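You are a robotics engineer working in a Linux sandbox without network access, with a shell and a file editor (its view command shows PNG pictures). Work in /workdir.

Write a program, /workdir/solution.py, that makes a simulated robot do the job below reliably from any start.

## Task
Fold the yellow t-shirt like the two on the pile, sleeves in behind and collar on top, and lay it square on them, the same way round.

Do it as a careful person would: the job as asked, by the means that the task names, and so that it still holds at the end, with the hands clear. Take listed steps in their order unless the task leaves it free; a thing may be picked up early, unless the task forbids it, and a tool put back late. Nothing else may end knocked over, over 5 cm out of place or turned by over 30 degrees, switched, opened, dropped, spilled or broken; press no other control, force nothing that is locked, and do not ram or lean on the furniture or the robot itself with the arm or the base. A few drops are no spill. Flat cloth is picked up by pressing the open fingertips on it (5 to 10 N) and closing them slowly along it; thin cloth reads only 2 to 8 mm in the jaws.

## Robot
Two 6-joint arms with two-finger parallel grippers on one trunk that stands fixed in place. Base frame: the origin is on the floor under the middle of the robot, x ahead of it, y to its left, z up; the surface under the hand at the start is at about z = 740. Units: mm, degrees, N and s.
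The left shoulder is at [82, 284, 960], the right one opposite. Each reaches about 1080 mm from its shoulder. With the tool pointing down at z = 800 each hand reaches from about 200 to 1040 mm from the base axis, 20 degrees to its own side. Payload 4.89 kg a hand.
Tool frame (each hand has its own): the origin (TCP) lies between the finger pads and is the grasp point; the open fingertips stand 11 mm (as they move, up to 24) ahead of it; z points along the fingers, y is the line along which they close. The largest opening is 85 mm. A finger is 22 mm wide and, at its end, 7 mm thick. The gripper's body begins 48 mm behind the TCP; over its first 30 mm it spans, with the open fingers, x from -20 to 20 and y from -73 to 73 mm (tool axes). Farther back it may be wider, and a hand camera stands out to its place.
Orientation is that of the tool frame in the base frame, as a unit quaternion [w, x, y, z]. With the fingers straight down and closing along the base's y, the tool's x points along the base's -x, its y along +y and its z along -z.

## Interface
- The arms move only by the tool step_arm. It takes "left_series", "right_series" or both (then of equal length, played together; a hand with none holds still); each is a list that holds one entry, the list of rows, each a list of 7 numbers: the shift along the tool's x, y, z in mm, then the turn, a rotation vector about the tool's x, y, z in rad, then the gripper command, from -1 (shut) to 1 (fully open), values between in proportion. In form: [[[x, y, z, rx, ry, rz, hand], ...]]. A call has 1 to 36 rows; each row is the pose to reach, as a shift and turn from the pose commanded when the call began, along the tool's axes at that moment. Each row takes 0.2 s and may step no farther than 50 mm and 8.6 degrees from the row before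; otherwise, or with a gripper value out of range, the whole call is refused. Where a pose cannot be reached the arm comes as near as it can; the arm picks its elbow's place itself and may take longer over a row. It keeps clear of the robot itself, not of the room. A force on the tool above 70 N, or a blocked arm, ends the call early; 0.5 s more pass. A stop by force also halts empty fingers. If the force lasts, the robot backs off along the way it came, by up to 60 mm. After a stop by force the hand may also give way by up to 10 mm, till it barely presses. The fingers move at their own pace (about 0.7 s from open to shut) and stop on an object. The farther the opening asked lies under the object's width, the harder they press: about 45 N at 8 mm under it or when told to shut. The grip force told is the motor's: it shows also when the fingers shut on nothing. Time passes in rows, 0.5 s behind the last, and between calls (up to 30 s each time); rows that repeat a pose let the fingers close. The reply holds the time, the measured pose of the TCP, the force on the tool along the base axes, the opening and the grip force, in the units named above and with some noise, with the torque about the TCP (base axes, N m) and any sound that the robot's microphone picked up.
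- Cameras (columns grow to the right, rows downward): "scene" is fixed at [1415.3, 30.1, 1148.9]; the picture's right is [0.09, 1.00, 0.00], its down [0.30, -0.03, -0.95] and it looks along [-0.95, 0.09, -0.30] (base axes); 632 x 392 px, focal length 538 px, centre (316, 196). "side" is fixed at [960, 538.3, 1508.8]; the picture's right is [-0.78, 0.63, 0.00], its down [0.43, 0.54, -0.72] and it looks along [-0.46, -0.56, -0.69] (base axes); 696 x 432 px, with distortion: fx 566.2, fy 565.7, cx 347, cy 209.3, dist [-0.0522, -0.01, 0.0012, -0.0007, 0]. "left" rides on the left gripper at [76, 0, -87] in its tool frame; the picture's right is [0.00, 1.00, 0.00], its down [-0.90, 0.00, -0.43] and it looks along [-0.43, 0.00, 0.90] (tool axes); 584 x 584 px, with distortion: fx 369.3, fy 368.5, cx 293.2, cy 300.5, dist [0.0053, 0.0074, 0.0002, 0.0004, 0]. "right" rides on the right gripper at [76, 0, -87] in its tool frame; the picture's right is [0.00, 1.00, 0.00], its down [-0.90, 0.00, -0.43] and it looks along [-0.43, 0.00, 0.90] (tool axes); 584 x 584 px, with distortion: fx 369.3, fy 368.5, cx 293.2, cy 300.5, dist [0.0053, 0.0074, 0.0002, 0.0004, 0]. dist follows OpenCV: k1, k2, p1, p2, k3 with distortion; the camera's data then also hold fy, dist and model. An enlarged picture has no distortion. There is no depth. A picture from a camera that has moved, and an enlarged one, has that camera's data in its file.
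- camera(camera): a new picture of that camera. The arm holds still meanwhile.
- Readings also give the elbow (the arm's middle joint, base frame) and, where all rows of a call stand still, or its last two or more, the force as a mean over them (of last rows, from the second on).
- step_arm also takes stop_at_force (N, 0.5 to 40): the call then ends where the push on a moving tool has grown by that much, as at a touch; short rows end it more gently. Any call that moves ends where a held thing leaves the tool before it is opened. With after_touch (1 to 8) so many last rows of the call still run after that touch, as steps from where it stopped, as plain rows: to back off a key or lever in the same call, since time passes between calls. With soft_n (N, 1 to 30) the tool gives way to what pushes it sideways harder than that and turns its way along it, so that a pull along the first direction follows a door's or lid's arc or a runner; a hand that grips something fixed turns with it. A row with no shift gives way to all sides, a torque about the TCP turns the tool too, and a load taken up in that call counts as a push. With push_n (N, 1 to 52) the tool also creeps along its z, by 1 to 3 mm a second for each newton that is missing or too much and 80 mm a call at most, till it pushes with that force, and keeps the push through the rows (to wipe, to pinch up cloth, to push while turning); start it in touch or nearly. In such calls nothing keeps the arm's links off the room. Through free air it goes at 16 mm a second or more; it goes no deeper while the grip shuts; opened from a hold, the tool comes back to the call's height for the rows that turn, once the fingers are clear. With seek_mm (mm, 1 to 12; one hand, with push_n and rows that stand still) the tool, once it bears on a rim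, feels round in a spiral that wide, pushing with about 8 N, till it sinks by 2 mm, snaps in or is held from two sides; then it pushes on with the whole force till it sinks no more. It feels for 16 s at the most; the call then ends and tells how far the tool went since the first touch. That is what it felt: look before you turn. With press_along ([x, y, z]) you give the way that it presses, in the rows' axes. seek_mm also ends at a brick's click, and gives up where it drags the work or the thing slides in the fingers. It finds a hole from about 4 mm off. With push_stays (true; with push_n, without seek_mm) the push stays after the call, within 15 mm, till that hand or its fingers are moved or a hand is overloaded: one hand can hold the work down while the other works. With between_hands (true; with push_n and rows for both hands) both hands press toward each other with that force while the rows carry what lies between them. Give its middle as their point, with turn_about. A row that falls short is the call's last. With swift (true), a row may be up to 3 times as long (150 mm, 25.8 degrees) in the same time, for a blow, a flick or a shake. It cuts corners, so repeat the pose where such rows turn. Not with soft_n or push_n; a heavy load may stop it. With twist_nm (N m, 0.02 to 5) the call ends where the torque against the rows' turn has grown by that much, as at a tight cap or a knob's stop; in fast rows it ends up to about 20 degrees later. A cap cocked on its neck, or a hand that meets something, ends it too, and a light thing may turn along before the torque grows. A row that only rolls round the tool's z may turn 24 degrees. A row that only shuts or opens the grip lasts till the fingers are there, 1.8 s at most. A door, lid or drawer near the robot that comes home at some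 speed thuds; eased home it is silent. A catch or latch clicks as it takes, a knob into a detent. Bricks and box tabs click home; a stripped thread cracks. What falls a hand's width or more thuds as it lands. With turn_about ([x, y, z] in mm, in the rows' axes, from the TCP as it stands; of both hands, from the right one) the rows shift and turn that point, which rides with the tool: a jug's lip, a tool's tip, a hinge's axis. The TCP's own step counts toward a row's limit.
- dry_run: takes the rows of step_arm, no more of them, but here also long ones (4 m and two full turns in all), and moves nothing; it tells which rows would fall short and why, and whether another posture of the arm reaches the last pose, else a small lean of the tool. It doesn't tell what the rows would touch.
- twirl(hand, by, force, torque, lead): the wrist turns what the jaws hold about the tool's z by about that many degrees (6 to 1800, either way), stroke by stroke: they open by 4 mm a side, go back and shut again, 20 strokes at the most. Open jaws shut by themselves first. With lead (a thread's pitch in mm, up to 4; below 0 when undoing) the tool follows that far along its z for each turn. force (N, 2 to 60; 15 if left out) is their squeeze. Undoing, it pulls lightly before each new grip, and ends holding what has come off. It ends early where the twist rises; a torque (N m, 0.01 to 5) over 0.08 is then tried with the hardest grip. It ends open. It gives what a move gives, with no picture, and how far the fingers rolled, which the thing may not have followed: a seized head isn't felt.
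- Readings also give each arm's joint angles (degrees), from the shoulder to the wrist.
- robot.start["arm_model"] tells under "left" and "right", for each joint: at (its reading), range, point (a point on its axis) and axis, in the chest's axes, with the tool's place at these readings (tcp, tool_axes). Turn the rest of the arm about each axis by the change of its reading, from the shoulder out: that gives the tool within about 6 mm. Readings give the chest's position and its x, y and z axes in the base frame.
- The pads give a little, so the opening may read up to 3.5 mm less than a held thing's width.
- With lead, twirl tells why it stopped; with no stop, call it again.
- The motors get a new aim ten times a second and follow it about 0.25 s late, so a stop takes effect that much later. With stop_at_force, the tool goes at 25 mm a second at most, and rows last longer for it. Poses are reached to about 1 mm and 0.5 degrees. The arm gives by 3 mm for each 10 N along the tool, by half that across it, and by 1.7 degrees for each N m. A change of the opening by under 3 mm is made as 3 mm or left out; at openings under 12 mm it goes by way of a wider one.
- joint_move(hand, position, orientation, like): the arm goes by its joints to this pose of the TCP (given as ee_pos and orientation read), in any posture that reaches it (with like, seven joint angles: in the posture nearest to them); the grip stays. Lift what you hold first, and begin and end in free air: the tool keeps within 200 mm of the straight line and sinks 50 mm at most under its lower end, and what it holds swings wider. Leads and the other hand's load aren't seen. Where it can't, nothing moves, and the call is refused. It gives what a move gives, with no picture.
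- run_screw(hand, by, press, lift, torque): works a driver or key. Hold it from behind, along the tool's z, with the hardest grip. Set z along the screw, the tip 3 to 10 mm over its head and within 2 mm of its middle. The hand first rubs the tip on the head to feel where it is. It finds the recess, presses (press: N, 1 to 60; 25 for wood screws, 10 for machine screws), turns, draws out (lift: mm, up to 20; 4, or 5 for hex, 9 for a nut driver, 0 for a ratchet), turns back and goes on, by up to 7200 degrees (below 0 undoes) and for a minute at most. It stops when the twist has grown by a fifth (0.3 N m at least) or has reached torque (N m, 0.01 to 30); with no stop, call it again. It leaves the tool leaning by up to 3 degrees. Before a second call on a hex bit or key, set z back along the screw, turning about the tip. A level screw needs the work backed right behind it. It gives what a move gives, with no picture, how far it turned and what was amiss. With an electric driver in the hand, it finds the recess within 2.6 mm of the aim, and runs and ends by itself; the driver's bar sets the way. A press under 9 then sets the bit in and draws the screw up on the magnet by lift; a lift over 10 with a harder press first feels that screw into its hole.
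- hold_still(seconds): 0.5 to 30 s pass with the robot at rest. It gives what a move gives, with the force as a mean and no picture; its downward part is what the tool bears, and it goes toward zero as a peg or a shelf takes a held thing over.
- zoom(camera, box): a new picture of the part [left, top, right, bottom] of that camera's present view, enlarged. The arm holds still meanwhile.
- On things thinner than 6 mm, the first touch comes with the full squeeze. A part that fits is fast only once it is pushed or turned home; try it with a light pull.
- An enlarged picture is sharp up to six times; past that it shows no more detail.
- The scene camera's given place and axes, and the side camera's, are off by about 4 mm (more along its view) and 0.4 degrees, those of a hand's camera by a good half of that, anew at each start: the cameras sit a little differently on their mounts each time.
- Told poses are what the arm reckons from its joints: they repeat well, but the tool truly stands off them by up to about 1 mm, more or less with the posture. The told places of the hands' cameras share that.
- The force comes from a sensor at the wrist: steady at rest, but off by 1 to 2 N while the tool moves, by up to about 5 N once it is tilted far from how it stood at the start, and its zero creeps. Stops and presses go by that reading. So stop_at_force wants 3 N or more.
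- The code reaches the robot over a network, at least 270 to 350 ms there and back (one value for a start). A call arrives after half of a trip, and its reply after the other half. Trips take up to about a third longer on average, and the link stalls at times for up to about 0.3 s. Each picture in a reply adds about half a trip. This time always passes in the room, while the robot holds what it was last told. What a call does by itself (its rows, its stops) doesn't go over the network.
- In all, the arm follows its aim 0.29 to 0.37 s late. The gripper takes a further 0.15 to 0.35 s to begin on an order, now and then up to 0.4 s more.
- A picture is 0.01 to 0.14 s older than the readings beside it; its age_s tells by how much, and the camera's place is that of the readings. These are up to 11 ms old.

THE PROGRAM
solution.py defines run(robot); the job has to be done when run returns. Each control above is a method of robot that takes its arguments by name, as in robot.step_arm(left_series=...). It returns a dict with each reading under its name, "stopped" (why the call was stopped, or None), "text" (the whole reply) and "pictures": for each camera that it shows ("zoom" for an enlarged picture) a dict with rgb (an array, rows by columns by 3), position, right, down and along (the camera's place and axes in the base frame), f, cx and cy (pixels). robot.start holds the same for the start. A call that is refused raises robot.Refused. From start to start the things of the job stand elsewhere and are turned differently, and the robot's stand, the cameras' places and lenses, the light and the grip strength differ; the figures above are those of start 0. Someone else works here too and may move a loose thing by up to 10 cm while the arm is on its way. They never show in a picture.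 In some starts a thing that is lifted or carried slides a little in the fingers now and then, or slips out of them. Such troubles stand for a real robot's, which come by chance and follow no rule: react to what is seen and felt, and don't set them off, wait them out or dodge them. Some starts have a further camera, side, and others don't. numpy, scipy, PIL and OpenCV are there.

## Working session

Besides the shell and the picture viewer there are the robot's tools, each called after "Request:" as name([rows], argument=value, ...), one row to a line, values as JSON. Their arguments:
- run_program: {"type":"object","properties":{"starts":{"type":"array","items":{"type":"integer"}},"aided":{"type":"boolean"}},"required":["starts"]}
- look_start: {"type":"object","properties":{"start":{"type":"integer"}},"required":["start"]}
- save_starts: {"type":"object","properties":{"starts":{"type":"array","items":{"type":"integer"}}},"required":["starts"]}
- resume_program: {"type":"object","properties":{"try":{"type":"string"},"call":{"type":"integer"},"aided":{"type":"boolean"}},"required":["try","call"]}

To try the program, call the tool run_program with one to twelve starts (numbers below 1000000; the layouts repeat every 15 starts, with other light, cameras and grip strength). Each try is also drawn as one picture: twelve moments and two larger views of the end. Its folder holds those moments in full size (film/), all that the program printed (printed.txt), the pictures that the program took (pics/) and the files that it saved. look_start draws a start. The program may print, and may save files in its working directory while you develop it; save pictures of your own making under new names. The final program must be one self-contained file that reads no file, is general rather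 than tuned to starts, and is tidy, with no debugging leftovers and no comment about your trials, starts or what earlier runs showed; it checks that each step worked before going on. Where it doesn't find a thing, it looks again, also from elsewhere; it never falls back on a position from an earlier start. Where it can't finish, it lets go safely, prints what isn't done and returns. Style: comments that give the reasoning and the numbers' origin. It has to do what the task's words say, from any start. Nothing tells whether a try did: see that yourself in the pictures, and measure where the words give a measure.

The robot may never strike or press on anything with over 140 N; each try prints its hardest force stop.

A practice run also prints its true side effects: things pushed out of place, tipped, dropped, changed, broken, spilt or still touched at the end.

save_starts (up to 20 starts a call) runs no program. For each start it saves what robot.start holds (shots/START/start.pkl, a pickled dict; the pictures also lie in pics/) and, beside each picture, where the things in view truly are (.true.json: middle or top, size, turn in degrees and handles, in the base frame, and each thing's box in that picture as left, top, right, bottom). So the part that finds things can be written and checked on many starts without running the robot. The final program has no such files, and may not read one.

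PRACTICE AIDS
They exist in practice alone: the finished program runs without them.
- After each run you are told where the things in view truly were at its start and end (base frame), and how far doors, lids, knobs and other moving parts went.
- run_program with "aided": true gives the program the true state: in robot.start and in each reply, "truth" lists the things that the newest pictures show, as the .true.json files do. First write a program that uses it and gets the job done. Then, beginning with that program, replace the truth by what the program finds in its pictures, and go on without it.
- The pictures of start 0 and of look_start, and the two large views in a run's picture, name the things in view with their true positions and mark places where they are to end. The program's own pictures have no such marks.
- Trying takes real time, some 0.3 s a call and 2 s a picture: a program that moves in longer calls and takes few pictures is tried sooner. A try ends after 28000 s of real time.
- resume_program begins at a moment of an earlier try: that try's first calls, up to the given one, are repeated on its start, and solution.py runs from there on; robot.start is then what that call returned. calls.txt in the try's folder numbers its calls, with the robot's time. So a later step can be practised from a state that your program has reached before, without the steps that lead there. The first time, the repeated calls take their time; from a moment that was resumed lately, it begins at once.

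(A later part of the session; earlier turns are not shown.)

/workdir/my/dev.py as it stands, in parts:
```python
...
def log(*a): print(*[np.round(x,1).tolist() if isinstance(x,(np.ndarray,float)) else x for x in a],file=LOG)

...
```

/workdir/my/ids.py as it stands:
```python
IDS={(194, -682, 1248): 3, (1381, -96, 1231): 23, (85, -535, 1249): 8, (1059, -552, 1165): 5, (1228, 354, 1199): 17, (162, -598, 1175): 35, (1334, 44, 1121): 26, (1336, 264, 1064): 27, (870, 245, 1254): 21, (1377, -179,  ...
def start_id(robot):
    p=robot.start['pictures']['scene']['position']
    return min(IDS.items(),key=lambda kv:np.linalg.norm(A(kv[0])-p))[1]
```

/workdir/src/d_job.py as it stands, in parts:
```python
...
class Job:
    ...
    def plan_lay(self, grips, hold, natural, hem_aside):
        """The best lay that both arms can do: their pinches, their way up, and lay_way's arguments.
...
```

Request:
run_program(starts=[0,4,7,2,3,5,9,10,12,13,76,91], aided=true)

```text
start 0: the program ran to its end; ended at 563 s after 218 calls; force stops 0; side effects: child tee is still touched; picture: runs/022_start0/film.png
truly, at the start (base frame, mm): yellow t-shirt middle [801.0, 66.0, 762.0], its own corners (two of the hem, then the upper outer ends) [[767.0, 85.0, 742.0], [749.0, 69.0, 742.0], [782.0, -23.0, 741.0], [730.0, 183.0, 743.0]], the middle of its top edge [817.0, 114.0, 741.0], 27% lying open; folded red t-shirt middle [839.0, -186.0, 771.0], turned -93.0 degrees; folded blue t-shirt middle [849.0, -187.0, 750.0], turned -96.0 degrees
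truly, at the end (base frame, mm): yellow t-shirt middle [263.0, -251.0, 947.0], its own corners (two of the hem, then the upper outer ends) [[253.0, -82.0, 1046.0], [258.0, -100.0, 912.0], [223.0, -211.0, 708.0], [309.0, -411.0, 1113.0]], the middle of its top edge [287.0, -387.0, 880.0], 17% lying open

start 4: the program ran to its end; ended at 563 s after 234 calls; force stops 1, the hardest at 70 N; side effects: none; picture: runs/022_start4/film.png
truly, at the start (base frame, mm): yellow t-shirt middle [794.0, -222.0, 762.0], its own corners (two of the hem, then the upper outer ends) [[755.0, -216.0, 742.0], [744.0, -237.0, 741.0], [807.0, -311.0, 741.0], [686.0, -137.0, 742.0]], the middle of its top edge [791.0, -171.0, 741.0], 28% lying open; folded red t-shirt middle [828.0, -521.0, 771.0], turned -88.0 degrees; folded blue t-shirt middle [839.0, -516.0, 750.0], turned -90.0 degrees
truly, at the end (base frame, mm): yellow t-shirt middle [571.0, -307.0, 744.0], its own corners (two of the hem, then the upper outer ends) [[845.0, -320.0, 746.0], [644.0, -87.0, 746.0], [406.0, -251.0, 741.0], [609.0, -508.0, 745.0]], the middle of its top edge [404.0, -411.0, 742.0], 86% lying open; folded red t-shirt middle [828.0, -521.0, 771.0], turned -88.0 degrees; folded blue t-shirt middle [839.0, -516.0, 750.0], turned -90.0 degrees

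start 7: the program ran to its end; ended at 563 s after 230 calls; force stops 1, the hardest at 70 N; side effects: none; picture: runs/022_start7/film.png
truly, at the start (base frame, mm): yellow t-shirt middle [733.0, 359.0, 762.0], its own corners (two of the hem, then the upper outer ends) [[696.0, 372.0, 742.0], [682.0, 352.0, 741.0], [731.0, 268.0, 741.0], [647.0, 466.0, 734.0]], the middle of its top edge [739.0, 409.0, 741.0], 27% lying open
truly, at the end (base frame, mm): yellow t-shirt middle [345.0, 51.0, 750.0], its own corners (two of the hem, then the upper outer ends) [[268.0, -218.0, 756.0], [471.0, -66.0, 742.0], [371.0, 178.0, 750.0], [481.0, 29.0, 749.0]], the middle of its top edge [321.0, 231.0, 749.0], 50% lying open

start 2: the program ran to its end; ended at 564 s after 222 calls; force stops 0; side effects: none; picture: runs/022_start2/film.png
truly, at the start (base frame, mm): yellow t-shirt middle [703.0, -82.0, 762.0], its own corners (two of the hem, then the upper outer ends) [[664.0, -74.0, 742.0], [652.0, -95.0, 741.0], [710.0, -173.0, 741.0], [601.0, 9.0, 743.0]], the middle of its top edge [704.0, -32.0, 741.0], 27% lying open; folded red t-shirt middle [740.0, -361.0, 771.0], turned -90.0 degrees; folded blue t-shirt middle [750.0, -358.0, 750.0], turned -92.0 degrees
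truly, at the end (base frame, mm): yellow t-shirt middle [358.0, -487.0, 755.0], its own corners (two of the hem, then the upper outer ends) [[445.0, -495.0, 745.0], [312.0, -360.0, 742.0], [363.0, -279.0, 749.0], [390.0, -668.0, 741.0]], the middle of its top edge [429.0, -476.0, 745.0], 37% lying open

start 3: the program ran to its end; ended at 564 s after 228 calls; force stops 1, the hardest at 70 N; side effects: none; picture: runs/022_start3/film.png
truly, at the start (base frame, mm): yellow t-shirt middle [844.0, -177.0, 762.0], its own corners (two of the hem, then the upper outer ends) [[804.0, -176.0, 742.0], [796.0, -198.0, 741.0], [867.0, -265.0, 741.0], [727.0, -105.0, 743.0]], the middle of its top edge [836.0, -127.0, 741.0], 27% lying open; folded red t-shirt middle [880.0, -485.0, 771.0], turned -69.0 degrees; folded blue t-shirt middle [888.0, -476.0, 750.0], turned -72.0 degrees
truly, at the end (base frame, mm): yellow t-shirt middle [512.0, -317.0, 746.0], its own corners (two of the hem, then the upper outer ends) [[614.0, -560.0, 742.0], [347.0, -484.0, 761.0], [354.0, -182.0, 754.0], [576.0, -277.0, 741.0]], the middle of its top edge [551.0, -147.0, 720.0], 79% lying open

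start 5: the program ran to its end; ended at 566 s after 230 calls; force stops 0; side effects: child tee is still touched; picture: runs/022_start5/film.png
truly, at the start (base frame, mm): yellow t-shirt middle [708.0, 26.0, 762.0], its own corners (two of the hem, then the upper outer ends) [[669.0, 34.0, 742.0], [657.0, 13.0, 742.0], [715.0, -65.0, 741.0], [607.0, 117.0, 743.0]], the middle of its top edge [709.0, 76.0, 741.0], 27% lying open; folded red t-shirt middle [791.0, -253.0, 771.0], turned -112.0 degrees; folded blue t-shirt middle [800.0, -249.0, 750.0], turned -114.0 degrees
truly, at the end (base frame, mm): yellow t-shirt middle [427.0, -364.0, 757.0], its own corners (two of the hem, then the upper outer ends) [[480.0, -463.0, 764.0], [430.0, -391.0, 741.0], [342.0, -171.0, 741.0], [436.0, -288.0, 769.0]], the middle of its top edge [415.0, -238.0, 764.0], 26% lying open; folded red t-shirt middle [791.0, -253.0, 771.0], turned -112.0 degrees; folded blue t-shirt middle [800.0, -249.0, 750.0], turned -114.0 degrees

start 9: the program ran to its end; ended at 562 s after 213 calls; force stops 0; side effects: child tee is still touched; picture: runs/022_start9/film.png
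truly, at the start (base frame, mm): yellow t-shirt middle [836.0, -206.0, 762.0], its own corners (two of the hem, then the upper outer ends) [[798.0, -200.0, 742.0], [786.0, -221.0, 742.0], [847.0, -296.0, 741.0], [731.0, -119.0, 743.0]], the middle of its top edge [835.0, -156.0, 741.0], 27% lying open
truly, at the end (base frame, mm): yellow t-shirt middle [721.0, -413.0, 1036.0], its own corners (two of the hem, then the upper outer ends) [[721.0, -540.0, 1094.0], [726.0, -491.0, 1101.0], [767.0, -327.0, 937.0], [747.0, -506.0, 1081.0]], the middle of its top edge [700.0, -310.0, 1044.0], 15% lying open; folded red t-shirt middle [895.0, -497.0, 771.0], turned -78.0 degrees; folded blue t-shirt middle [905.0, -485.0, 750.0], turned -80.0 degrees

start 10: the program ran to its end; ended at 567 s after 204 calls; force stops 0; side effects: child tee is still touched; picture: runs/022_start10/film.png
truly, at the start (base frame, mm): yellow t-shirt middle [743.0, 20.0, 766.0], its own corners (two of the hem, then the upper outer ends) [[707.0, 34.0, 742.0], [694.0, 14.0, 742.0], [750.0, -66.0, 741.0], [648.0, 110.0, 741.0]], the middle of its top edge [748.0, 75.0, 741.0], 24% lying open; folded red t-shirt middle [766.0, -286.0, 771.0], turned -95.0 degrees; folded blue t-shirt middle [776.0, -287.0, 750.0], turned -97.0 degrees
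truly, at the end (base frame, mm): yellow t-shirt middle [507.0, -66.0, 745.0], its own corners (two of the hem, then the upper outer ends) [[362.0, -8.0, 772.0], [557.0, 113.0, 768.0], [750.0, -104.0, 756.0], [309.0, -214.0, 742.0]], the middle of its top edge [569.0, -235.0, 743.0], 78% lying open; folded blue t-shirt middle [776.0, -287.0, 750.0], turned -97.0 degrees; folded red t-shirt middle [766.0, -286.0, 771.0], turned -95.0 degrees

start 12: the program ran to its end; ended at 563 s after 225 calls; force stops 0; side effects: none; picture: runs/022_start12/film.png
truly, at the start (base frame, mm): yellow t-shirt middle [759.0, -105.0, 762.0], its own corners (two of the hem, then the upper outer ends) [[721.0, -97.0, 742.0], [709.0, -117.0, 742.0], [766.0, -196.0, 741.0], [658.0, -13.0, 743.0]], the middle of its top edge [760.0, -55.0, 741.0], 27% lying open; folded red t-shirt middle [808.0, -429.0, 771.0], turned -114.0 degrees; folded blue t-shirt middle [817.0, -424.0, 750.0], turned -116.0 degrees
truly, at the end (base frame, mm): yellow t-shirt middle [390.0, -337.0, 746.0], its own corners (two of the hem, then the upper outer ends) [[592.0, -504.0, 742.0], [574.0, -204.0, 743.0], [324.0, -91.0, 730.0], [316.0, -576.0, 760.0]], the middle of its top edge [395.0, -336.0, 746.0], 68% lying open

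start 13: the program ran to its end; ended at 563 s after 211 calls; force stops 1, the hardest at 70 N; side effects: child tee is still touched; picture: runs/022_start13/film.png
truly, at the start (base frame, mm): yellow t-shirt middle [696.0, 330.0, 762.0], its own corners (two of the hem, then the upper outer ends) [[660.0, 346.0, 742.0], [645.0, 328.0, 742.0], [685.0, 240.0, 741.0], [615.0, 440.0, 743.0]], the middle of its top edge [708.0, 379.0, 741.0], 27% lying open; folded red t-shirt middle [749.0, 60.0, 771.0], turned -64.0 degrees; folded blue t-shirt middle [756.0, 65.0, 750.0], turned -67.0 degrees
truly, at the end (base frame, mm): yellow t-shirt middle [417.0, 38.0, 745.0], its own corners (two of the hem, then the upper outer ends) [[585.0, -151.0, 752.0], [291.0, -171.0, 754.0], [273.0, 118.0, 741.0], [540.0, 171.0, 758.0]], the middle of its top edge [400.0, 233.0, 742.0], 89% lying open; folded red t-shirt middle [749.0, 60.0, 771.0], turned -64.0 degrees; folded blue t-shirt middle [756.0, 65.0, 750.0], turned -67.0 degrees

start 76: the program ran to its end; ended at 564 s after 220 calls; force stops 0; side effects: child tee is still touched; picture: runs/022_start76/film.png
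truly, at the start (base frame, mm): yellow t-shirt middle [752.0, -403.0, 762.0], its own corners (two of the hem, then the upper outer ends) [[713.0, -394.0, 742.0], [701.0, -413.0, 741.0], [755.0, -494.0, 741.0], [654.0, -307.0, 743.0]], the middle of its top edge [755.0, -353.0, 742.0], 27% lying open
truly, at the end (base frame, mm): yellow t-shirt middle [476.0, -530.0, 754.0], its own corners (two of the hem, then the upper outer ends) [[497.0, -419.0, 755.0], [285.0, -450.0, 742.0], [384.0, -356.0, 754.0], [640.0, -676.0, 778.0]], the middle of its top edge [567.0, -500.0, 742.0], 41% lying open
Not neat yet: the hem could not be folded up

start 91: the program ran to its end; ended at 563 s after 202 calls; force stops 0; side effects: none; picture: runs/022_start91/film.png
truly, at the start (base frame, mm): yellow t-shirt middle [752.0, -403.0, 762.0], its own corners (two of the hem, then the upper outer ends) [[714.0, -393.0, 742.0], [701.0, -413.0, 741.0], [755.0, -494.0, 741.0], [654.0, -307.0, 743.0]], the middle of its top edge [755.0, -353.0, 742.0], 27% lying open
truly, at the end (base frame, mm): yellow t-shirt middle [575.0, -611.0, 751.0], its own corners (two of the hem, then the upper outer ends) [[421.0, -757.0, 742.0], [384.0, -463.0, 749.0], [658.0, -389.0, 748.0], [580.0, -809.0, 743.0]], the middle of its top edge [577.0, -616.0, 746.0], 59% lying open; folded red t-shirt middle [778.0, -673.0, 771.0], turned -74.0 degrees; folded blue t-shirt middle [788.0, -661.0, 750.0], turned -77.0 degrees
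```

```bash
cd /workdir; cat > my/seq.sh <<'EOF'
#!/bin/bash
# compact event sequence: seq.sh RUN starts
for s in ${2//,/ }; do echo -n "== $s: "; grep "^plan_lay.*(\|^is_flat\|^is_face_up\|^drag\|^OPENED\|^MISHAP\|^GIVEUP\|^push_pile\|^fold_\|^stack\|^fault\|Error" /workdir/runs/$1_start$s/log.txt | sed 's/np.float64//g; s/plan_lay \(.\) \([0-9]*\) \[[^]]*\] (\[\([-0-9]*\).0, \([-0-9]*\).0\], \([-0-9]*\),.*/\1\2(\3,\4,\5)/; s/is_flat \(.\)[a-z]* \S* \S* \S* \([0-9]*\).*/f\1\2/; s/is_face_up \(.\)[a-z]* \([-0-9]*\).*/u\1\2/; s/OPENED \([0-9]*\) t \([0-9]*\).*/\n   OPEN[\1]@\2/; s/MISHAP \(stopped in row [0-9]* (.[a-z]* hand): \)\?\(.\{1,22\}\).*/!\2!/; s/^fault (\(.\{1,45\}\).*/FAULT \1/; s/push_pile /P/; s/\.0\b//g' | uniq | tr '\n' ' ' | sed 's/   OPEN/\n   OPEN/g'; echo; done
EOF
chmod +x my/seq.sh; my/seq.sh 022 0,4,7,2,3,5,9,10,12,13,76,91
```

```text
== 0: E0(690,-350,15) E20(340,-200,190) fF311 uN-163 H20(680,100,50) fT420 uF-129 S20(660,-190,0) fF419 uT-100 H20(680,100,50) fT414 uT-130  
   OPEN[7]@332 fF414 uT-130 S20(340,-140,180) fT427 uF-81 H20(680,100,50) fT424 uF-128  
   OPEN[3]@416 drag E20(340,-200,190) fF341 uF10 S0(660,-200,5) 
== 4: E20(330,-410,180) fF283 uN-179 H20(730,-220,40) fT423 uF-140 S20(650,-440,0) !the force on the tool ! fT413 uT-96 S20(650,-440,0) fT425 uT-97 S20(650,-440,0) fT428 uT-97 S20(650,-440,0) fT423 uT-96 drag E20(330,-410,180) fF312 uN6 H20(730,-220,40) fT401 uT-148  
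   OPEN[12]@553 fT400 uT-148 
== 7: E20(290,10,180) !the force on the tool ! !a pinch missed the clo! E20(290,10,180) fF394 uT76 H20(600,-250,-50) fT420 uT126  
   OPEN[7]@353 fT421 uT126 S20(610,50,0) fT426 uF96 H20(610,-240,-45) fT422 uF137  
   OPEN[3]@471 drag E20(290,10,180) 
== 2: drag E20(290,-300,170) fF319 uN170 H20(620,-80,40) fT421 uF-140  
   OPEN[4]@222 drag E20(290,-300,170) fF311 uN169 H20(620,-80,40) fT415 uF-139  
   OPEN[6]@518 drag 
== 3: drag E20(330,-410,180) fF286 uN-171 H20(760,-200,40) fT411 uT-143 S20(690,-400,0) !the force on the tool ! fT415 uF-95 S20(690,-400,0) fT420 uF-92 H20(760,-200,40) fT422 uF-140  
   OPEN[8]@396 drag E20(330,-410,180) fF390 uF77 E20(330,-410,180) 
== 5: drag E20(320,-370,180) fF306 uN-179 H20(640,30,45) fT419 uF-134  
   OPEN[3]@187 drag E20(320,-370,180) fF238 uN-105 H20(640,30,45) fT422 uF-132  
   OPEN[3]@310 drag E20(320,-370,180) fF318 uN-179 H20(640,30,45) fT421 uF-136  
   OPEN[5]@542 
== 9: drag E20(360,-420,180) fF292 uN174 H20(750,-230,40) fT419 uF-138  
   OPEN[3]@185 drag E20(360,-420,180) fF309 uN179 H20(750,-230,40) fT414 uF-139  
   OPEN[4]@374 drag E20(360,-420,180) E0(360,-420,180) 
== 10: drag E20(280,-200,170) fF416 uF58 E20(280,-200,170) fF399 uT68 E0(410,0,130) fF289 uN-140 H20(640,10,40) E20(280,-200,170) 
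== 12: drag E20(320,-350,180) fF319 uN-178 H20(680,-130,40) fT419 uT-141 S20(640,-390,0) fT426 uF-93 H20(680,-130,40) fT424 uF-141  
   OPEN[6]@319 drag E20(320,-350,180) E20(640,-300,5) E20(320,-350,180) 
== 13: drag E20(330,-260,190) fF312 uN-167 H20(620,-240,-40) fT418 uF142  
   OPEN[4]@226 drag E20(330,-260,190) !the force on the tool ! E20(330,-260,190) fF304 uN-175 H20(610,-250,-45) fT421 uT137 S0(580,20,0) fT418 uF94 H20(610,-250,-45) 
== 76: E20(620,-580,-10) fF283 uN-5 H20(810,-370,20) fT414 uF-157 fold_sides [650.4, -453.7] -160.8 193.5 436.6 !the hem could not be f! drag E20(620,-580,-10) fF305 uN-9 H20(810,-370,20) fT392 uT-165 drag 
== 91: E20(630,-580,-10) drag E20(630,-580,-10) drag E20(630,-580,-10) drag E20(630,-580,-10) fF259 uN3 
```

```bash
cd /workdir; wc -l src/*.py; cat my/mk.sh; my/seq.sh 022 4 10 3 2>&1 | cut -c1-220 | head -90
```

```text
  158 src/a_geom.py
  347 src/b_see.py
  312 src/c_move.py
  957 src/d_job.py
 1774 total
#!/bin/bash
cd /workdir; cat src/[a-z]_*.py > solution.py
if [ -n "$1" ]; then cat my/dev.py my/model.py my/res.py my/res2.py my/trace.py >> solution.py; sed 's/A(kv\[0\])/np.array(kv[0])/' my/ids.py >> solution.py; cat my/$1.py >> solution.py; fi
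== 4: E20(330,-410,180) fF283 uN-179 H20(730,-220,40) fT423 uF-140 S20(650,-440,0) !the force on the tool ! fT413 uT-96 S20(650,-440,0) fT425 uT-97 S20(650,-440,0) fT428 uT-97 S20(650,-440,0) fT423 uT-96 drag E20(330,-41
   OPEN[12]@553 fT400 uT-148 
```

```bash
cd /workdir; cat src/d_job.py
```

```text
# ---------------------------------------------------------------- the job

PRESS = 1.3          # mm that the fingertips are sent under the table top: 5 to 10 N on the cloth
SPREAD = 70.0        # mm from the folded shirt's middle line to either hand, about 25 inside its sides
RIM = 9.0            # mm by which a folded shirt's rounded rim makes it look small from above


class Hold:
    """A way of holding the shirt up: the mm between the hands, that they part by at a time and
    that hang under them; and, as (u, v) from the hands, half of the cloth that a lay leaves and
    where fingers come down next."""

    def __init__(self, span, step, hang, cloth, fingers):
        self.span, self.step, self.hang, self.cloth, self.fingers = span, step, hang, cloth, fingers


# The shirt is 315 mm wide, 420 over its sleeves and 425 long.
BY_ENDS = Hold(420, 22, 330, ((0, -15), (110, -15), (215, -15), (180, 60), (165, 160), (0, 130), (60, 265), (165, 265)),
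               ((150, 290),))
BY_HEM = Hold(285, 11, 410, ((0, -15), (80, -15), (160, -15), (160, 40), (160, 90), (160, 140), (160, 190), (170, 225),
                         (195, 250), (210, 310), (175, 355), (120, 380), (0, 130), (0, 270), (55, 405)),
              ((0, -32), (176, 15), (215, 295), (80, 420)))
BY_SIDE = Hold(340, 11, 360, ((0, -15), (110, -15), (190, -15), (215, 80), (215, 200), (0, 130), (60, 310), (185, 300)),
               ((185, 15), (185, 290)))


# An edge to turn over: a spot on it, the way into the cloth, where the spot is to go, the mm that
# the pinch takes, and how high over the table it is let go.
Edge = collections.namedtuple("Edge", "xy inward goal bite onto")


def over(value):
    return np.maximum(value, 0)


def one_push(off):
    """The axis along which to push a pile that has this (u, v) to go, and how much of that one push
    does. The pads' friction carries it along at a slant of up to 17 degrees."""
    ahead = np.sign(off) * (np.arange(2) == abs(off).argmax(-1)[..., None])
    most = abs(off).max(-1, keepdims=True) * np.where(ahead, 1, 0.3)
    return ahead, np.clip(off, -most, most)


class Job:
    def __init__(self, robot):
        self.hands = Hands(robot)
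        self.lanes = {hand: self.hands.at[hand][1] for hand in HANDS}
        self.room = Grid(vec(650, -100), vec(600, 1100), 5.0)
        self.coarse = Grid(vec(600, -100), vec(460, 900), 20.0)
        self.level = TABLE
        self.last_grips = []
        self.home = None                 # the pile's own frame, while it stands elsewhere
        self.cover = None                # the shirt's outline in the pile's frame, while it lies on it
        self.lays = 0

    # ------------------------------------------------------------ finding things

    def survey(self):
        """Map the table and the arms' reach, and feel how high table and pile are."""
        self.search()
        self.low = {hand: self.lean_needed(hand, TABLE + 10) for hand in HANDS}
        self.high = {hand: self.lean_needed(hand, TABLE + BY_HEM.hang + 15) for hand in HANDS}
        self.main = min(HANDS, key=lambda hand: norm(self.pile_at - self.hands.arm[hand].base[:2]))
        self.feel_heights()

    def search(self):
        """Look over the whole table for the shirt and the pile."""
        hands, pictures = self.hands, []
        # Looking down and ahead is enough as a rule; then to either side.
        for yaw, lean in ((0, -20), (0, 15), (40, 10), (-40, 10)):
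            hands.move({hand: [pose((470, self.lanes[hand]), TABLE + 510, yaw, WIDE, lean * way(yaw))] for hand in HANDS})
            hands.settle()
            pictures += [hands.picture(hand) for hand in HANDS]
            if len(pictures) > 2 and self.map_table(pictures):
                return
        raise GiveUp("the yellow shirt and the pile were not both found")

    def map_table(self, pictures):
        views = [self.room.view(picture, TABLE) for picture in pictures]
        bare = [seen & ~morph(is_yellow(rgb), cv2.MORPH_DILATE, 1) for rgb, seen in views]
        green = sum(np.minimum(greenness(rgb), 25) * shown for (rgb, _), shown in zip(views, bare)) / np.maximum(sum(bare), 1)
        table = np.pad(largest(morph(morph(green > 11, cv2.MORPH_CLOSE, 2), cv2.MORPH_OPEN, 4)), 60)
        # Along x and y, bridge up to 500 mm that things on it hide, and cut off what is under 200 long.
        table = ndimage.binary_closing(table, np.ones((101, 1))) | ndimage.binary_closing(table, np.ones((1, 101)))
        table = ndimage.binary_opening(ndimage.binary_opening(table, np.ones((41, 1))), np.ones((1, 41)))[60:-60, 60:-60]
        views = [self.room.view(picture, TABLE + 10) for picture in pictures]
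        yellow, red = (largest(table & morph(np.any([test(rgb) & seen for rgb, seen in views], 0), cv2.MORPH_OPEN, 2))
                       for test in (is_yellow, is_red))
        if min(yellow.sum(), red.sum()) * self.room.cell ** 2 < 120 ** 2:
            return False
        self.shirt_at, self.pile_at = self.room.xy[yellow].mean(0), self.room.xy[red].mean(0)
        self.table = self.room.depth(table)
        return True

    def lean_needed(self, hand, z):
        """A map of the lean that the hand needs to be at height z; 500 where none will do."""
        xy, base = self.coarse.xy.reshape(-1, 2), self.hands.arm[hand].base
        needed = np.full(len(xy), 500.0)
        for lean in sorted(range(-42, 67, 6), key=abs):
            rest = np.flatnonzero(needed == 500)
            out, poses = xy[rest] - base[:2], np.zeros((len(rest), 7))
            poses[:, XY], poses[:, Z], poses[:, YAW] = xy[rest], z, bearing(out.T) - 90 * np.sign(base[1])
            poses[:, LEAN] = lean * out / norm(out)[:, None]
            needed[rest[self.hands.can(hand, poses)]] = abs(lean)
        return needed.reshape(self.coarse.shape)

    def feel_heights(self):
        hands, top = self.hands, TABLE + 40                # two folded shirts
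        for _ in range(4):
            self.pile = self.find_pile(self.pile_at, top)
            if self.pile is None:
                self.search()
                continue
            felt = hands.feel(self.main, self.pile.frame.origin, top)
            self.pile = felt and felt > TABLE + 20 and self.find_pile(self.pile.frame.origin, felt)
            if self.pile:
                break
        else:
            raise GiveUp("the top of the pile was not found")
        hands.ground = lambda xy: np.where(self.pile.distance(xy) < 20, self.pile.top, self.level)
        # A bare spot, near where the work will be.
        xy = self.room.xy
        bare = xy[(self.table > 80) & (self.pile.distance(xy) > 90) & (norm(xy - self.shirt_at) > 280)]
        level = hands.feel(self.main, bare[np.argmin(norm(bare - vec(480, self.pile.frame.origin[1])))], TABLE)
        if level is None:
            raise GiveUp("the table was not felt")
        self.level = level

    def find_pile(self, near, top):
        for height in (380, 520, 620):
            pile = Pile(Grid(near, 300, 1.0), self.hands.look(lift(near, top), height, hands=self.by_reach(near)), top)
            if pile.found:
                near = pile.frame.origin
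                if pile.whole:
                    return pile
        return None

    def see_pile(self):
        """Where the pile is now. Where the shirt hides it, the shirt's own outline has to tell;
        failing that, it is taken to be where it was last seen or pushed."""
        known = self.pile
        if self.cover is not None:
            frame, misfit = self.see_stack().follow(known.frame, *self.cover)
            if misfit < 8 and norm(frame.origin - known.frame.origin) < 110:
                known.frame = frame
            return
        pile = self.find_pile(known.frame.origin, known.top)
        if pile and max(abs(pile.width - known.width), abs(pile.length - known.length)) < 12:
            known.frame = Frame(pile.frame.origin, pile.frame.axis * np.sign(pile.frame.axis @ known.frame.axis))

    def see_stack(self):
        self.shirt_at = self.pile.frame.origin
        return self.see_shirt(520, self.pile.top - self.level + 15)

    def by_reach(self, xy):
        return sorted(HANDS, key=lambda hand: self.coarse.read(self.low[hand], xy, 500) - 15 * (hand == self.main))

    def see_shirt(self, height=620, z=5):
        """The whole shirt from above, with its outline z mm over the table."""
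        for _ in range(4):
            picture = self.hands.look(lift(self.shirt_at, self.level), height, hands=self.by_reach(self.shirt_at))
            cloth = Cloth(Grid(self.shirt_at, 400, 2.0), [picture], self.level + z)
            if cloth.found:
                off, self.shirt_at = norm(cloth.centre - self.shirt_at), cloth.centre
                if cloth.whole and off < 130:
                    return cloth
            else:
                self.search()
            height = 680
        raise GiveUp("the yellow shirt is not in sight")

    def can_pinch(self, grip):
        """Whether both fingers would come down on the table."""
        fingers = grip.fingers()
        return min(self.room.read(self.table, fingers).min(), self.pile.distance(fingers).min() - 8) > self.hands.reserve

    # ------------------------------------------------------------ opening it out

    def open_out(self):
        """Lift and lay the shirt until it lies flat on its front; gives its outline and hem."""
        self.cover, rounds = None, 0
        while self.lays < 32:
            self.lays += 1
            try:
                cloth = self.see_shirt()
                # A t-shirt is about 1.7 times as wide open as folded.
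                hem = find_hem(cloth, 1.35 * self.pile.width, 1.95 * self.pile.width)
                if hem and self.is_flat(cloth, hem) and not self.is_face_up(cloth, hem) and self.can_finish(hem.frame):
                    return cloth, hem
                if self.pile.distance(cloth.centre) < 0:
                    self.take_off_pile()
                elif rounds == 5:
                    # Three would do at the most, so the lays go round in a circle: begin afresh.
                    rounds = 0
                    self.drag(cloth, cloth.ends(self.can_pinch))
                elif hem and (self.lay_by_hem(cloth, hem) or self.lay_by_side(cloth, hem)):
                    rounds += 1
                else:
                    self.lay_by_ends(cloth)
            except Mishap:
                self.put_down()
        raise GiveUp("the shirt could not be laid out flat")

    def is_flat(self, cloth, hem):
        """Full length, straight sides up to the armpits, and a sleeve out on either side."""
        length, half = cloth.reach(hem.frame.origin, hem.frame.axis), hem.width / 2
        heights = length * np.linspace(0.1, 0.5, 5)
        # The pile's corner or the table's edge may hide a little of a seam.
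        seams = np.array([hem.frame.at(side * half, heights) for side in (1, -1)])
        free = (self.pile.distance(seams) > 10) & (self.room.read(self.table, seams) > 0)
        bulge = abs(cloth.sides(hem.frame, heights) - half)
        sleeves = cloth.sides(hem.frame, length * np.linspace(0.62, 0.85, 6))
        shoulders = cloth.sides(hem.frame, [length * 0.87])
        return (1.22 < length / hem.width < 1.42 and (bulge < np.where(free, 14, 30)).all()
                and sleeves.max(1).min() > half + 15 and shoulders.min() > 0.75 * half)

    def is_face_up(self, cloth, hem):
        """The print is on the chest. None if the shirt is too short, as its top is then turned over."""
        if cloth.reach(hem.frame.origin, hem.frame.axis) < 1.1 * hem.width:
            return None
        return cloth.shows_print(hem.frame.at(0, 0.88 * hem.width))

    def lay_by_hem(self, cloth, hem):
        """The last lay, which leaves the shirt flat where it can be folded. False if the hands can't."""
        along = hem.line[1]
        left, right = (edge_grip(hem.corner[side] + side * 17 * along, left_of(along), 26, 14) for side in (1, -1))
        # Laid on away from its collar it keeps the same side down; laid towards it, it turns over.
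        spins = {True: (0,), False: (180,), None: (180, 0)}[self.is_face_up(cloth, hem)]
        return any(self.lay_out(cloth, (left, right.reversed()), BY_HEM, bearing(hem.frame.axis) + spin) for spin in spins)

    def lay_by_side(self, cloth, hem):
        """Two hands can't swing the shirt half round at once. Held by a shoulder and the corner under
        it, it can be turned part of the way, and over if need be, so that the last lay does the rest."""
        frame, face_up, choices = hem.frame, self.is_face_up(cloth, hem), []
        heights = 22, 0.86 * cloth.reach(frame.origin, frame.axis)
        for side, reaches in zip((1, -1), cloth.sides(frame, heights)):
            inward = -side * frame.across
            corner, shoulder = (edge_grip(frame.at(side * u, v), inward, 26, 14) for u, v in zip(reaches, heights))
            natural = bearing(inward if face_up else -inward)
            aim = BY_SIDE, natural, bearing(-frame.axis) - natural
            grips = (corner.reversed(), shoulder) if side > 0 else (corner, shoulder.reversed())
            choices += [(cost, grips, aim) for cost, _, _ in self.places_turning(*aim)[:1]]
        return face_up is not None and any(self.lay_out(cloth, grips, *aim)
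                                           for _, grips, aim in sorted(choices, key=lambda choice: choice[0]))

    def lay_by_ends(self, cloth):
        # Views from both sides cut away what a tall heap hides of the table between its limbs.
        target, pictures = lift(cloth.centre, self.level), [cloth.picture]
        for side in (1, -1):
            aside = vec(-60, 170 * side)
            pictures.append(self.hands.look(target, 430, aside, self.by_reach(cloth.centre + aside)))
        cloth = Cloth(Grid(cloth.centre, 400, 2.0), pictures, self.level + 6)
        if not cloth.found:
            return
        ends = cloth.ends(self.can_pinch)
        pairs = [pair for pair in itertools.combinations(ends, 2) if norm(pair[0].xy - pair[1].xy) > 150]

        def merit(pair):
            again = all(any(norm(grip.xy - xy) < 90 for xy in self.last_grips) for grip in pair)
            # A long straight edge between two ends is most likely the hem.
            chord = norm(pair[0].xy - pair[1].xy)
            straight = 0.85 < chord / self.pile.width < 1.8 and cloth.joins(pair[0].xy, pair[1].xy)
            return sum(grip.merit for grip in pair) + min(chord, 320) / 500 + 0.5 * straight - again

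        for pair in sorted(pairs, key=merit, reverse=True)[:3]:
            if self.lay_out(cloth, pair, BY_ENDS):
                return
        self.drag(cloth, sorted(ends, key=lambda grip: -grip.merit))

    def places_to_lay(self, hold, hem_aside=0):
        """Where the hands could end a lay, best first: (cost, their middle, the way they go)."""
        ends, found = self.room.xy[::2, ::2][self.table[::2, ::2] > 0], []
        ends = ends[self.coarse.read(self.low[self.main], ends, 500) < 400]
< truncated lines 276-706 >
...d,
        which turns its front up."""
        back, ends = -frame.axis, [frame.at(side * SPREAD, 0) for side in (1, -1)]
        # The longer it is, the further the hem lies from the shoulders, and the pinch must take it too.
        bite, top, target = np.clip(length - self.pile.length + 42, 64, 76), self.pile.top, self.pile.frame
        grips = [edge_grip(end - shoulders * back, back, bite, min(16, WIDE - bite)) for end in ends]
        start, hang = frame.at(0, shoulders - bite), length / 2 + shoulders - bite + 12
        # It slips back by 4 mm as it is let go. As the pile is pushed home, it creeps 6 mm that way.
        ahead, end = target.axis, target.place((0, shoulders - bite + 4) - 6 * unit(self.way_home()))
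        spin = wrap(bearing(ahead) - bearing(back))
        path = [pose(start + 10 * back, self.level + 45, 0, 0),
                pose(start + 0.6 * hang * back, self.level + hang + 15, 0, 0),
                pose(start + 0.7 * hang * back, top + hang + 35, 0, 0)]
        path += [pose(end - behind * ahead, top + height, spin, 0, -lean * ahead)
                 for behind, height, lean in ((hang + 25, hang + 25, 0), (hang - 5, hang - 8, 7), (0.55 * hang, 0.68 * hang, 18),
                                              (30, 58, 32), (0, 24, 35))]
        # From upright fingers the collar might fall back on the chest.
        trails = (1,) if self.hands.reserve else (1, 0.7)
        return self.side_by_side(grips, path + release(path[-1], ahead, bite, 34), trails)

    def plan_stack(self, frame, length, shoulders):
        """The pile's best way, as stops (u, v), to where both hands can lay this folded shirt on it."""
        pile, half = self.pile, vec(self.pile.width, self.pile.length) / 2
        u, v = np.meshgrid(np.linspace(-0.5, 0.5, 5) * (pile.width + RIM), np.linspace(-0.5, 0.5, 5) * length)
        goals = np.array(list(itertools.product(np.arange(-600.0, 601, 20), np.arange(-400.0, 401, 20))))
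        # It goes there directly, or by way of its own place if it has been moved before.
        shirt, vias = frame.at(u.ravel(), v.ravel()), np.array([(0, 0), self.way_home()])
        costs, corners = zip(*(self.pushes(via, goals, shirt) for via in vias))
        costs = costs + self.pushes((0, 0), vias, shirt)[0][:, None]
        cost = costs.min(0) + self.pushes(goals, self.way_home())[0]
        # Up to 15 degrees of lean do no harm.
        for (hand, side), end in itertools.product(zip(HANDS, np.sign(pile.frame.across[1]) * vec(1, -1)), (1, -1)):
            place = pile.frame.place(goals + (side * SPREAD, end * (half[1] - 45)))
            cost += over(self.coarse.read(self.low[hand], place, 500) - 15)
        # With no reserve left to give up, the search goes further.
        count, most = (6, 170) if self.hands.reserve else (14, 240)
        for _ in range(count):
            k = cost.argmin()
            if cost[k] > most:
                break
            with self.pile_imagined_at(goals[k]):
                if self.plan_carry(frame, length, shoulders):
                    route = costs[:, k].argmin()
                    return vias[route], corners[route][k], goals[k]
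            cost[norm(goals - goals[k]) < 35] = np.inf
        return None

    @contextlib.contextmanager
    def pile_imagined_at(self, shift):
        """Plan as if the pile had been pushed to this (u, v)."""
        here, home = self.pile.frame, self.home
        self.pile.frame, self.home = Frame(here.at(*shift), here.axis), home or here
        try:
            yield
        finally:
            self.pile.frame, self.home = here, home

    def way_home(self):
        return vec(0, 0) if self.home is None else vec(*self.pile.frame.own(self.home.origin))

    def pushes(self, starts, goals, things=()):
        """What it costs to push the pile from each start to its goal, given as (u, v) from where it is
        now, and where that way turns. It goes across and along in either order, or at a slant, and has
        to stay on the table and clear of these points. Costs count as degrees of lean."""
        frame, half = self.pile.frame, vec(self.pile.width, self.pile.length) / 2
        starts, goals = np.broadcast_arrays(starts, goals)
        corners = np.array([np.where((1, 0), goals, starts), np.where((0, 1), goals, starts),
                            starts + one_push(goals - starts)[1]])
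        cost = np.zeros(corners.shape[:2])
        for start, end in ((starts, corners), (corners, goals)):
            ahead = one_push(end - start)[0]
            behind = start - ahead * (half + 50)
            leg = 10 + 0.01 * norm(end - start)
            leg += np.min([self.push_lean(hand, frame.place(behind), frame.place(ahead) - frame.origin) for hand in HANDS], 0)
            for corner in itertools.product((1, -1), repeat=2):
                leg += over(-self.room.read(self.table, frame.place(end + corner * half), -99))
            if len(things):
                points = np.column_stack(frame.own(things))[:, None, None]
                clear = np.minimum((abs(points - (start + end) / 2) - abs(end - start) / 2 - half).max(-1),
                                   norm(points - behind) - 30).min(0) - self.hands.reserve
                leg += 0.3 * over(45 - clear) + 8 * over(22 - clear)
            cost += leg * (norm(end - start) > 18)
        return cost.min(0), corners[cost.argmin(0), np.arange(cost.shape[1])]

    def push_lean(self, hand, xy, direction):
        """What the lean costs that a hand needs to push at xy. To the side it lifts one of the two
        fingers, and backwards it lets them touch the upper shirt first."""
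        lean, out = self.coarse.read(self.low[hand], xy, 500), xy - self.hands.arm[hand].base[:2]
        aside = abs(out[..., 0] * direction[..., 1] - out[..., 1] * direction[..., 0]) / norm(out)
        return lean + 4 * over(lean * aside - 8) + over(-lean * dot(out, direction) / norm(out) - 6)

    def push_pile(self, direction, travel, half):
        """Push the pile by its side, `half` from its middle, with both open fingertips, which keeps it
        from turning. They lead the hand, so that they touch only the lowest shirt, and keep under
        the middle of its rounded rim, or they would ride up on it."""
        hands, plans = self.hands, []
        # Their path goes through the pile's middle. A fingertip is 11 mm from its middle to its edge.
        touch = self.pile.frame.origin - (half + RIM / 2 + 11) * travel / (travel @ direction)
        for hand, flip, lean in itertools.product(HANDS, (0, 180), (16, 8)):
            low = [hands.pinch_pose(hand, xy, self.level + 1.5, bearing(direction) + flip, WIDE, lean * direction)
                   for xy in (touch - 30 * direction, touch - 5 * direction, touch + travel, touch + travel - 32 * direction)]
            if all(step is not None for step in low):
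                way_ = [altered(low[0], z=self.level + 150), *low, altered(low[-1], z=self.level + 150)]
                # A lean to the side lifts one of the fingers.
                askew = sum(abs(step[LEAN] @ direction - 16) + 3 * abs(step[LEAN] @ left_of(direction)) for step in low[1:3])
                plans.append((hands.strain(hand, way_) + askew, hand, way_))
        strain, hand, way_ = min(plans, key=lambda plan: plan[0], default=[np.inf] * 3)
        if strain == np.inf:
            raise GiveUp("no hand can push the pile")
        hands.move({hand: [altered(hands.at[hand], z=max(hands.at[hand][Z], self.level + 150)), way_[0],
                           altered(way_[1], z=self.level + 95)]})
        hands.move({hand: [altered(way_[1], z=way_[1][Z] + 6)]}, stop_at_force=10)
        # The pile slides at a few newtons. After a stop, the next push starts from a new look.
        if hands.at[hand][Z] < way_[1][Z] + 14:
            hands.move({hand: way_[1:4]}, stop_at_force=25)
        share = over(1 - (way_[3][XY] - hands.at[hand][XY]) @ direction / (travel @ direction))
        self.pile.frame = Frame(self.pile.frame.origin + share * travel, self.pile.frame.axis)
        back = altered(hands.at[hand], xy=hands.at[hand][XY] - 32 * direction, z=hands.at[hand][Z] + 4)
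        hands.move({hand: [back, altered(back, z=self.level + 150)]})

    def slide_pile(self, stops):
        """Push the pile to each of these (u, v) in turn, until it is seen to be there."""
        pile = self.pile
        for goal in [pile.frame.at(*stop) for stop in stops]:
            for tries in itertools.count():
                # The pile turns to suit the fingers, so these keep to its first bearing.
                axes = Frame((0, 0), (self.home or pile.frame).axis)
                ahead, travel = one_push(vec(*axes.own(goal - pile.frame.origin)))
                if travel @ ahead < 18:
                    break
                if tries == 8:
                    raise GiveUp("the pile does not slide where it should")
                self.home = self.home or pile.frame
                self.push_pile(axes.place(ahead), axes.place(travel), abs(ahead) @ (pile.width, pile.length) / 2)
                self.see_pile()

    def return_pile(self):
        if self.home is not None:
            goal = self.way_home()
            self.slide_pile((self.pushes((0, 0), [goal])[1][0], goal))
            self.home = None

    def stack(self, cloth, axis):
        """Lay the folded shirt on the pile. That takes both hands, so a pile that only one of them
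        reaches is slid nearer for it."""
        self.see_pile()
        stops = self.with_reserve(self.plan_stack, *self.measure(cloth, axis))
        if stops is None:
            raise Mishap("the hands can't carry the shirt to the pile")
        self.slide_pile(stops)
        for _ in range(3):
            plan = self.plan_carry(*self.measure(self.see_shirt(520, 15), axis))
            if plan is None:
                break
            try:
                self.hands.pinch(plan[0])
            except Mishap:
                self.put_down()
                continue
            self.shirt_at = self.pile.frame.origin
            self.hands.move(plan[1], stride=32)
            cloth = self.see_stack()
            if self.pile.distance(cloth.centre) > -40:
                raise Mishap("the shirt came down beside the pile")
            self.cover = self.pile.frame.own(cloth.edge[::4])
            return
        raise Mishap("the folded shirt could not be picked up")

    def worst_flaw(self):
        """The shirt's worst flaw on the pile, as a share of what is allowed, and its name."""
        pile, cloth = self.pile, self.see_stack()
        if not cloth.shows_print(pile.frame.at(0, -0.15 * pile.length)):
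            return np.inf, "its front is not on top"
        frame, width, length = cloth.oblong(pile.frame.axis)
        size, outline = vec(pile.width, pile.length) + RIM, np.array(pile.frame.own(cloth.edge))
        low, high = outline.min(1), outline.max(1)
        # Where the pile shows beside the shirt, that tells the offset of their edges directly.
        red = morph(is_red(cloth.rgb) & ~cloth.mask, cv2.MORPH_OPEN, 2) & (pile.distance(cloth.grid.xy) < 60)
        both = np.hstack([outline, pile.frame.own(cloth.grid.xy[red])])
        # The shirt stands higher than the pile's rounded rim, and so hides 6 mm of it.
        offsets = np.r_[low + size / 2, high - size / 2, low - both.min(1) + 6, both.max(1) - high + 6]
        across, along = frame.own(cloth.edge)
        fold = [cloth.run(frame.at(share * width, 0), -frame.axis) for share in np.linspace(-0.4, 0.4, 9)]
        # A collar that lies flat at the edge makes a notch in the outline, some 12 mm deep.
        left, middle, right = ([cloth.run(frame.at(u + shift, 0), frame.axis) for shift in range(-20, 21, 10)] for u in (50, 0, -50))
        notch = min(max(left), max(right)) - min(middle)
        # The collar's seams and the lettering at the fold are dark lines that belong there.
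        u, v = frame.own(cloth.grid.xy)
        plain = (np.hypot(u / 62, (v - length / 2) / 72) > 1) & (v > 38 - length / 2)
        # 25 and 15 mm are the task's limits. Neck and shoulders alone leave a tenth of the oblong empty.
        flaws = [(abs(high - low - size).max() / 25, "it is not the size of the others"),
                 (abs(offsets).max() / 25, "its edges are off the pile's"),
                 ((abs(across).max() - width / 2) / 15, "a part of it sticks out"),
                 (abs(wrap(bearing(frame.axis) - bearing(pile.frame.axis))) / 10, "it lies askew"),
                 (np.ptp(fold) / 20, "its fold is crooked"),
                 ((1 - cloth.area / np.ptp(across) / np.ptp(along)) / 0.18, "it is not square"),
                 (1 - over(notch) / 8, "its collar has fallen back"),
                 (cloth.creases(plain) / 550, "it is creased")]
        return max(flaws)

    # ------------------------------------------------------------ the whole job

    def work(self):
        self.survey()
        while True:
            try:
                self.stack(*self.fold_hem(*self.fold_sides(*self.open_out())))
                self.return_pile()
                flaw, reason = self.worst_flaw()
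                # The measures are good to 5 mm, so a result near the limits is worth doing again
                # as long as the shirt has been easy to open out.
                if flaw <= min(0.78 + 0.02 * self.lays, 1):
                    return
            except Mishap as mishap:
                reason = mishap
                self.put_down()
            if self.lays > 26:
                raise GiveUp(reason)
            print("Not neat yet:", reason)

    def leave(self):
        """Lay down what the hands hold, and bring the pile back if it was moved."""
        self.put_down()
        if self.home is not None:
            self.see_pile()
            self.return_pile()


# A fold's arc as (share of the way, rise over that way's length, trailing lean): up and down at
# about 50 degrees, so that the flap neither pulls nor pushes the rest. The fingers trail more and
# more, to leave the edge pointing onwards.
ARC = ((0.08, 0.2, 0), (0.28, 0.43, 6), (0.5, 0.58, 19), (0.72, 0.47, 29), (0.9, 0.22, 38), (1, 0, 42))


def release(last, onwards, bite, opening=22):
    """Waypoints that open the fingers and draw them off an edge, the way that it points."""
    free = altered(last, opening=opening)
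    return [free, altered(free, xy=free[XY] + (bite + 10) * onwards, z=free[Z] + 8),
            altered(free, xy=free[XY] + (bite + 10) * onwards, z=free[Z] + 70, lean=0.5 * free[LEAN])]


def run(robot):
    job = Job(robot)
    try:
        job.work()
        print("The yellow t-shirt lies folded on the pile.")
    except (GiveUp, Mishap, robot.Refused) as reason:
        print("Not done: the yellow t-shirt is not neatly on the pile;", reason)
        try:
            job.leave()
        except (GiveUp, Mishap, robot.Refused) as reason:
            print("Things could not all be put back;", reason)
```

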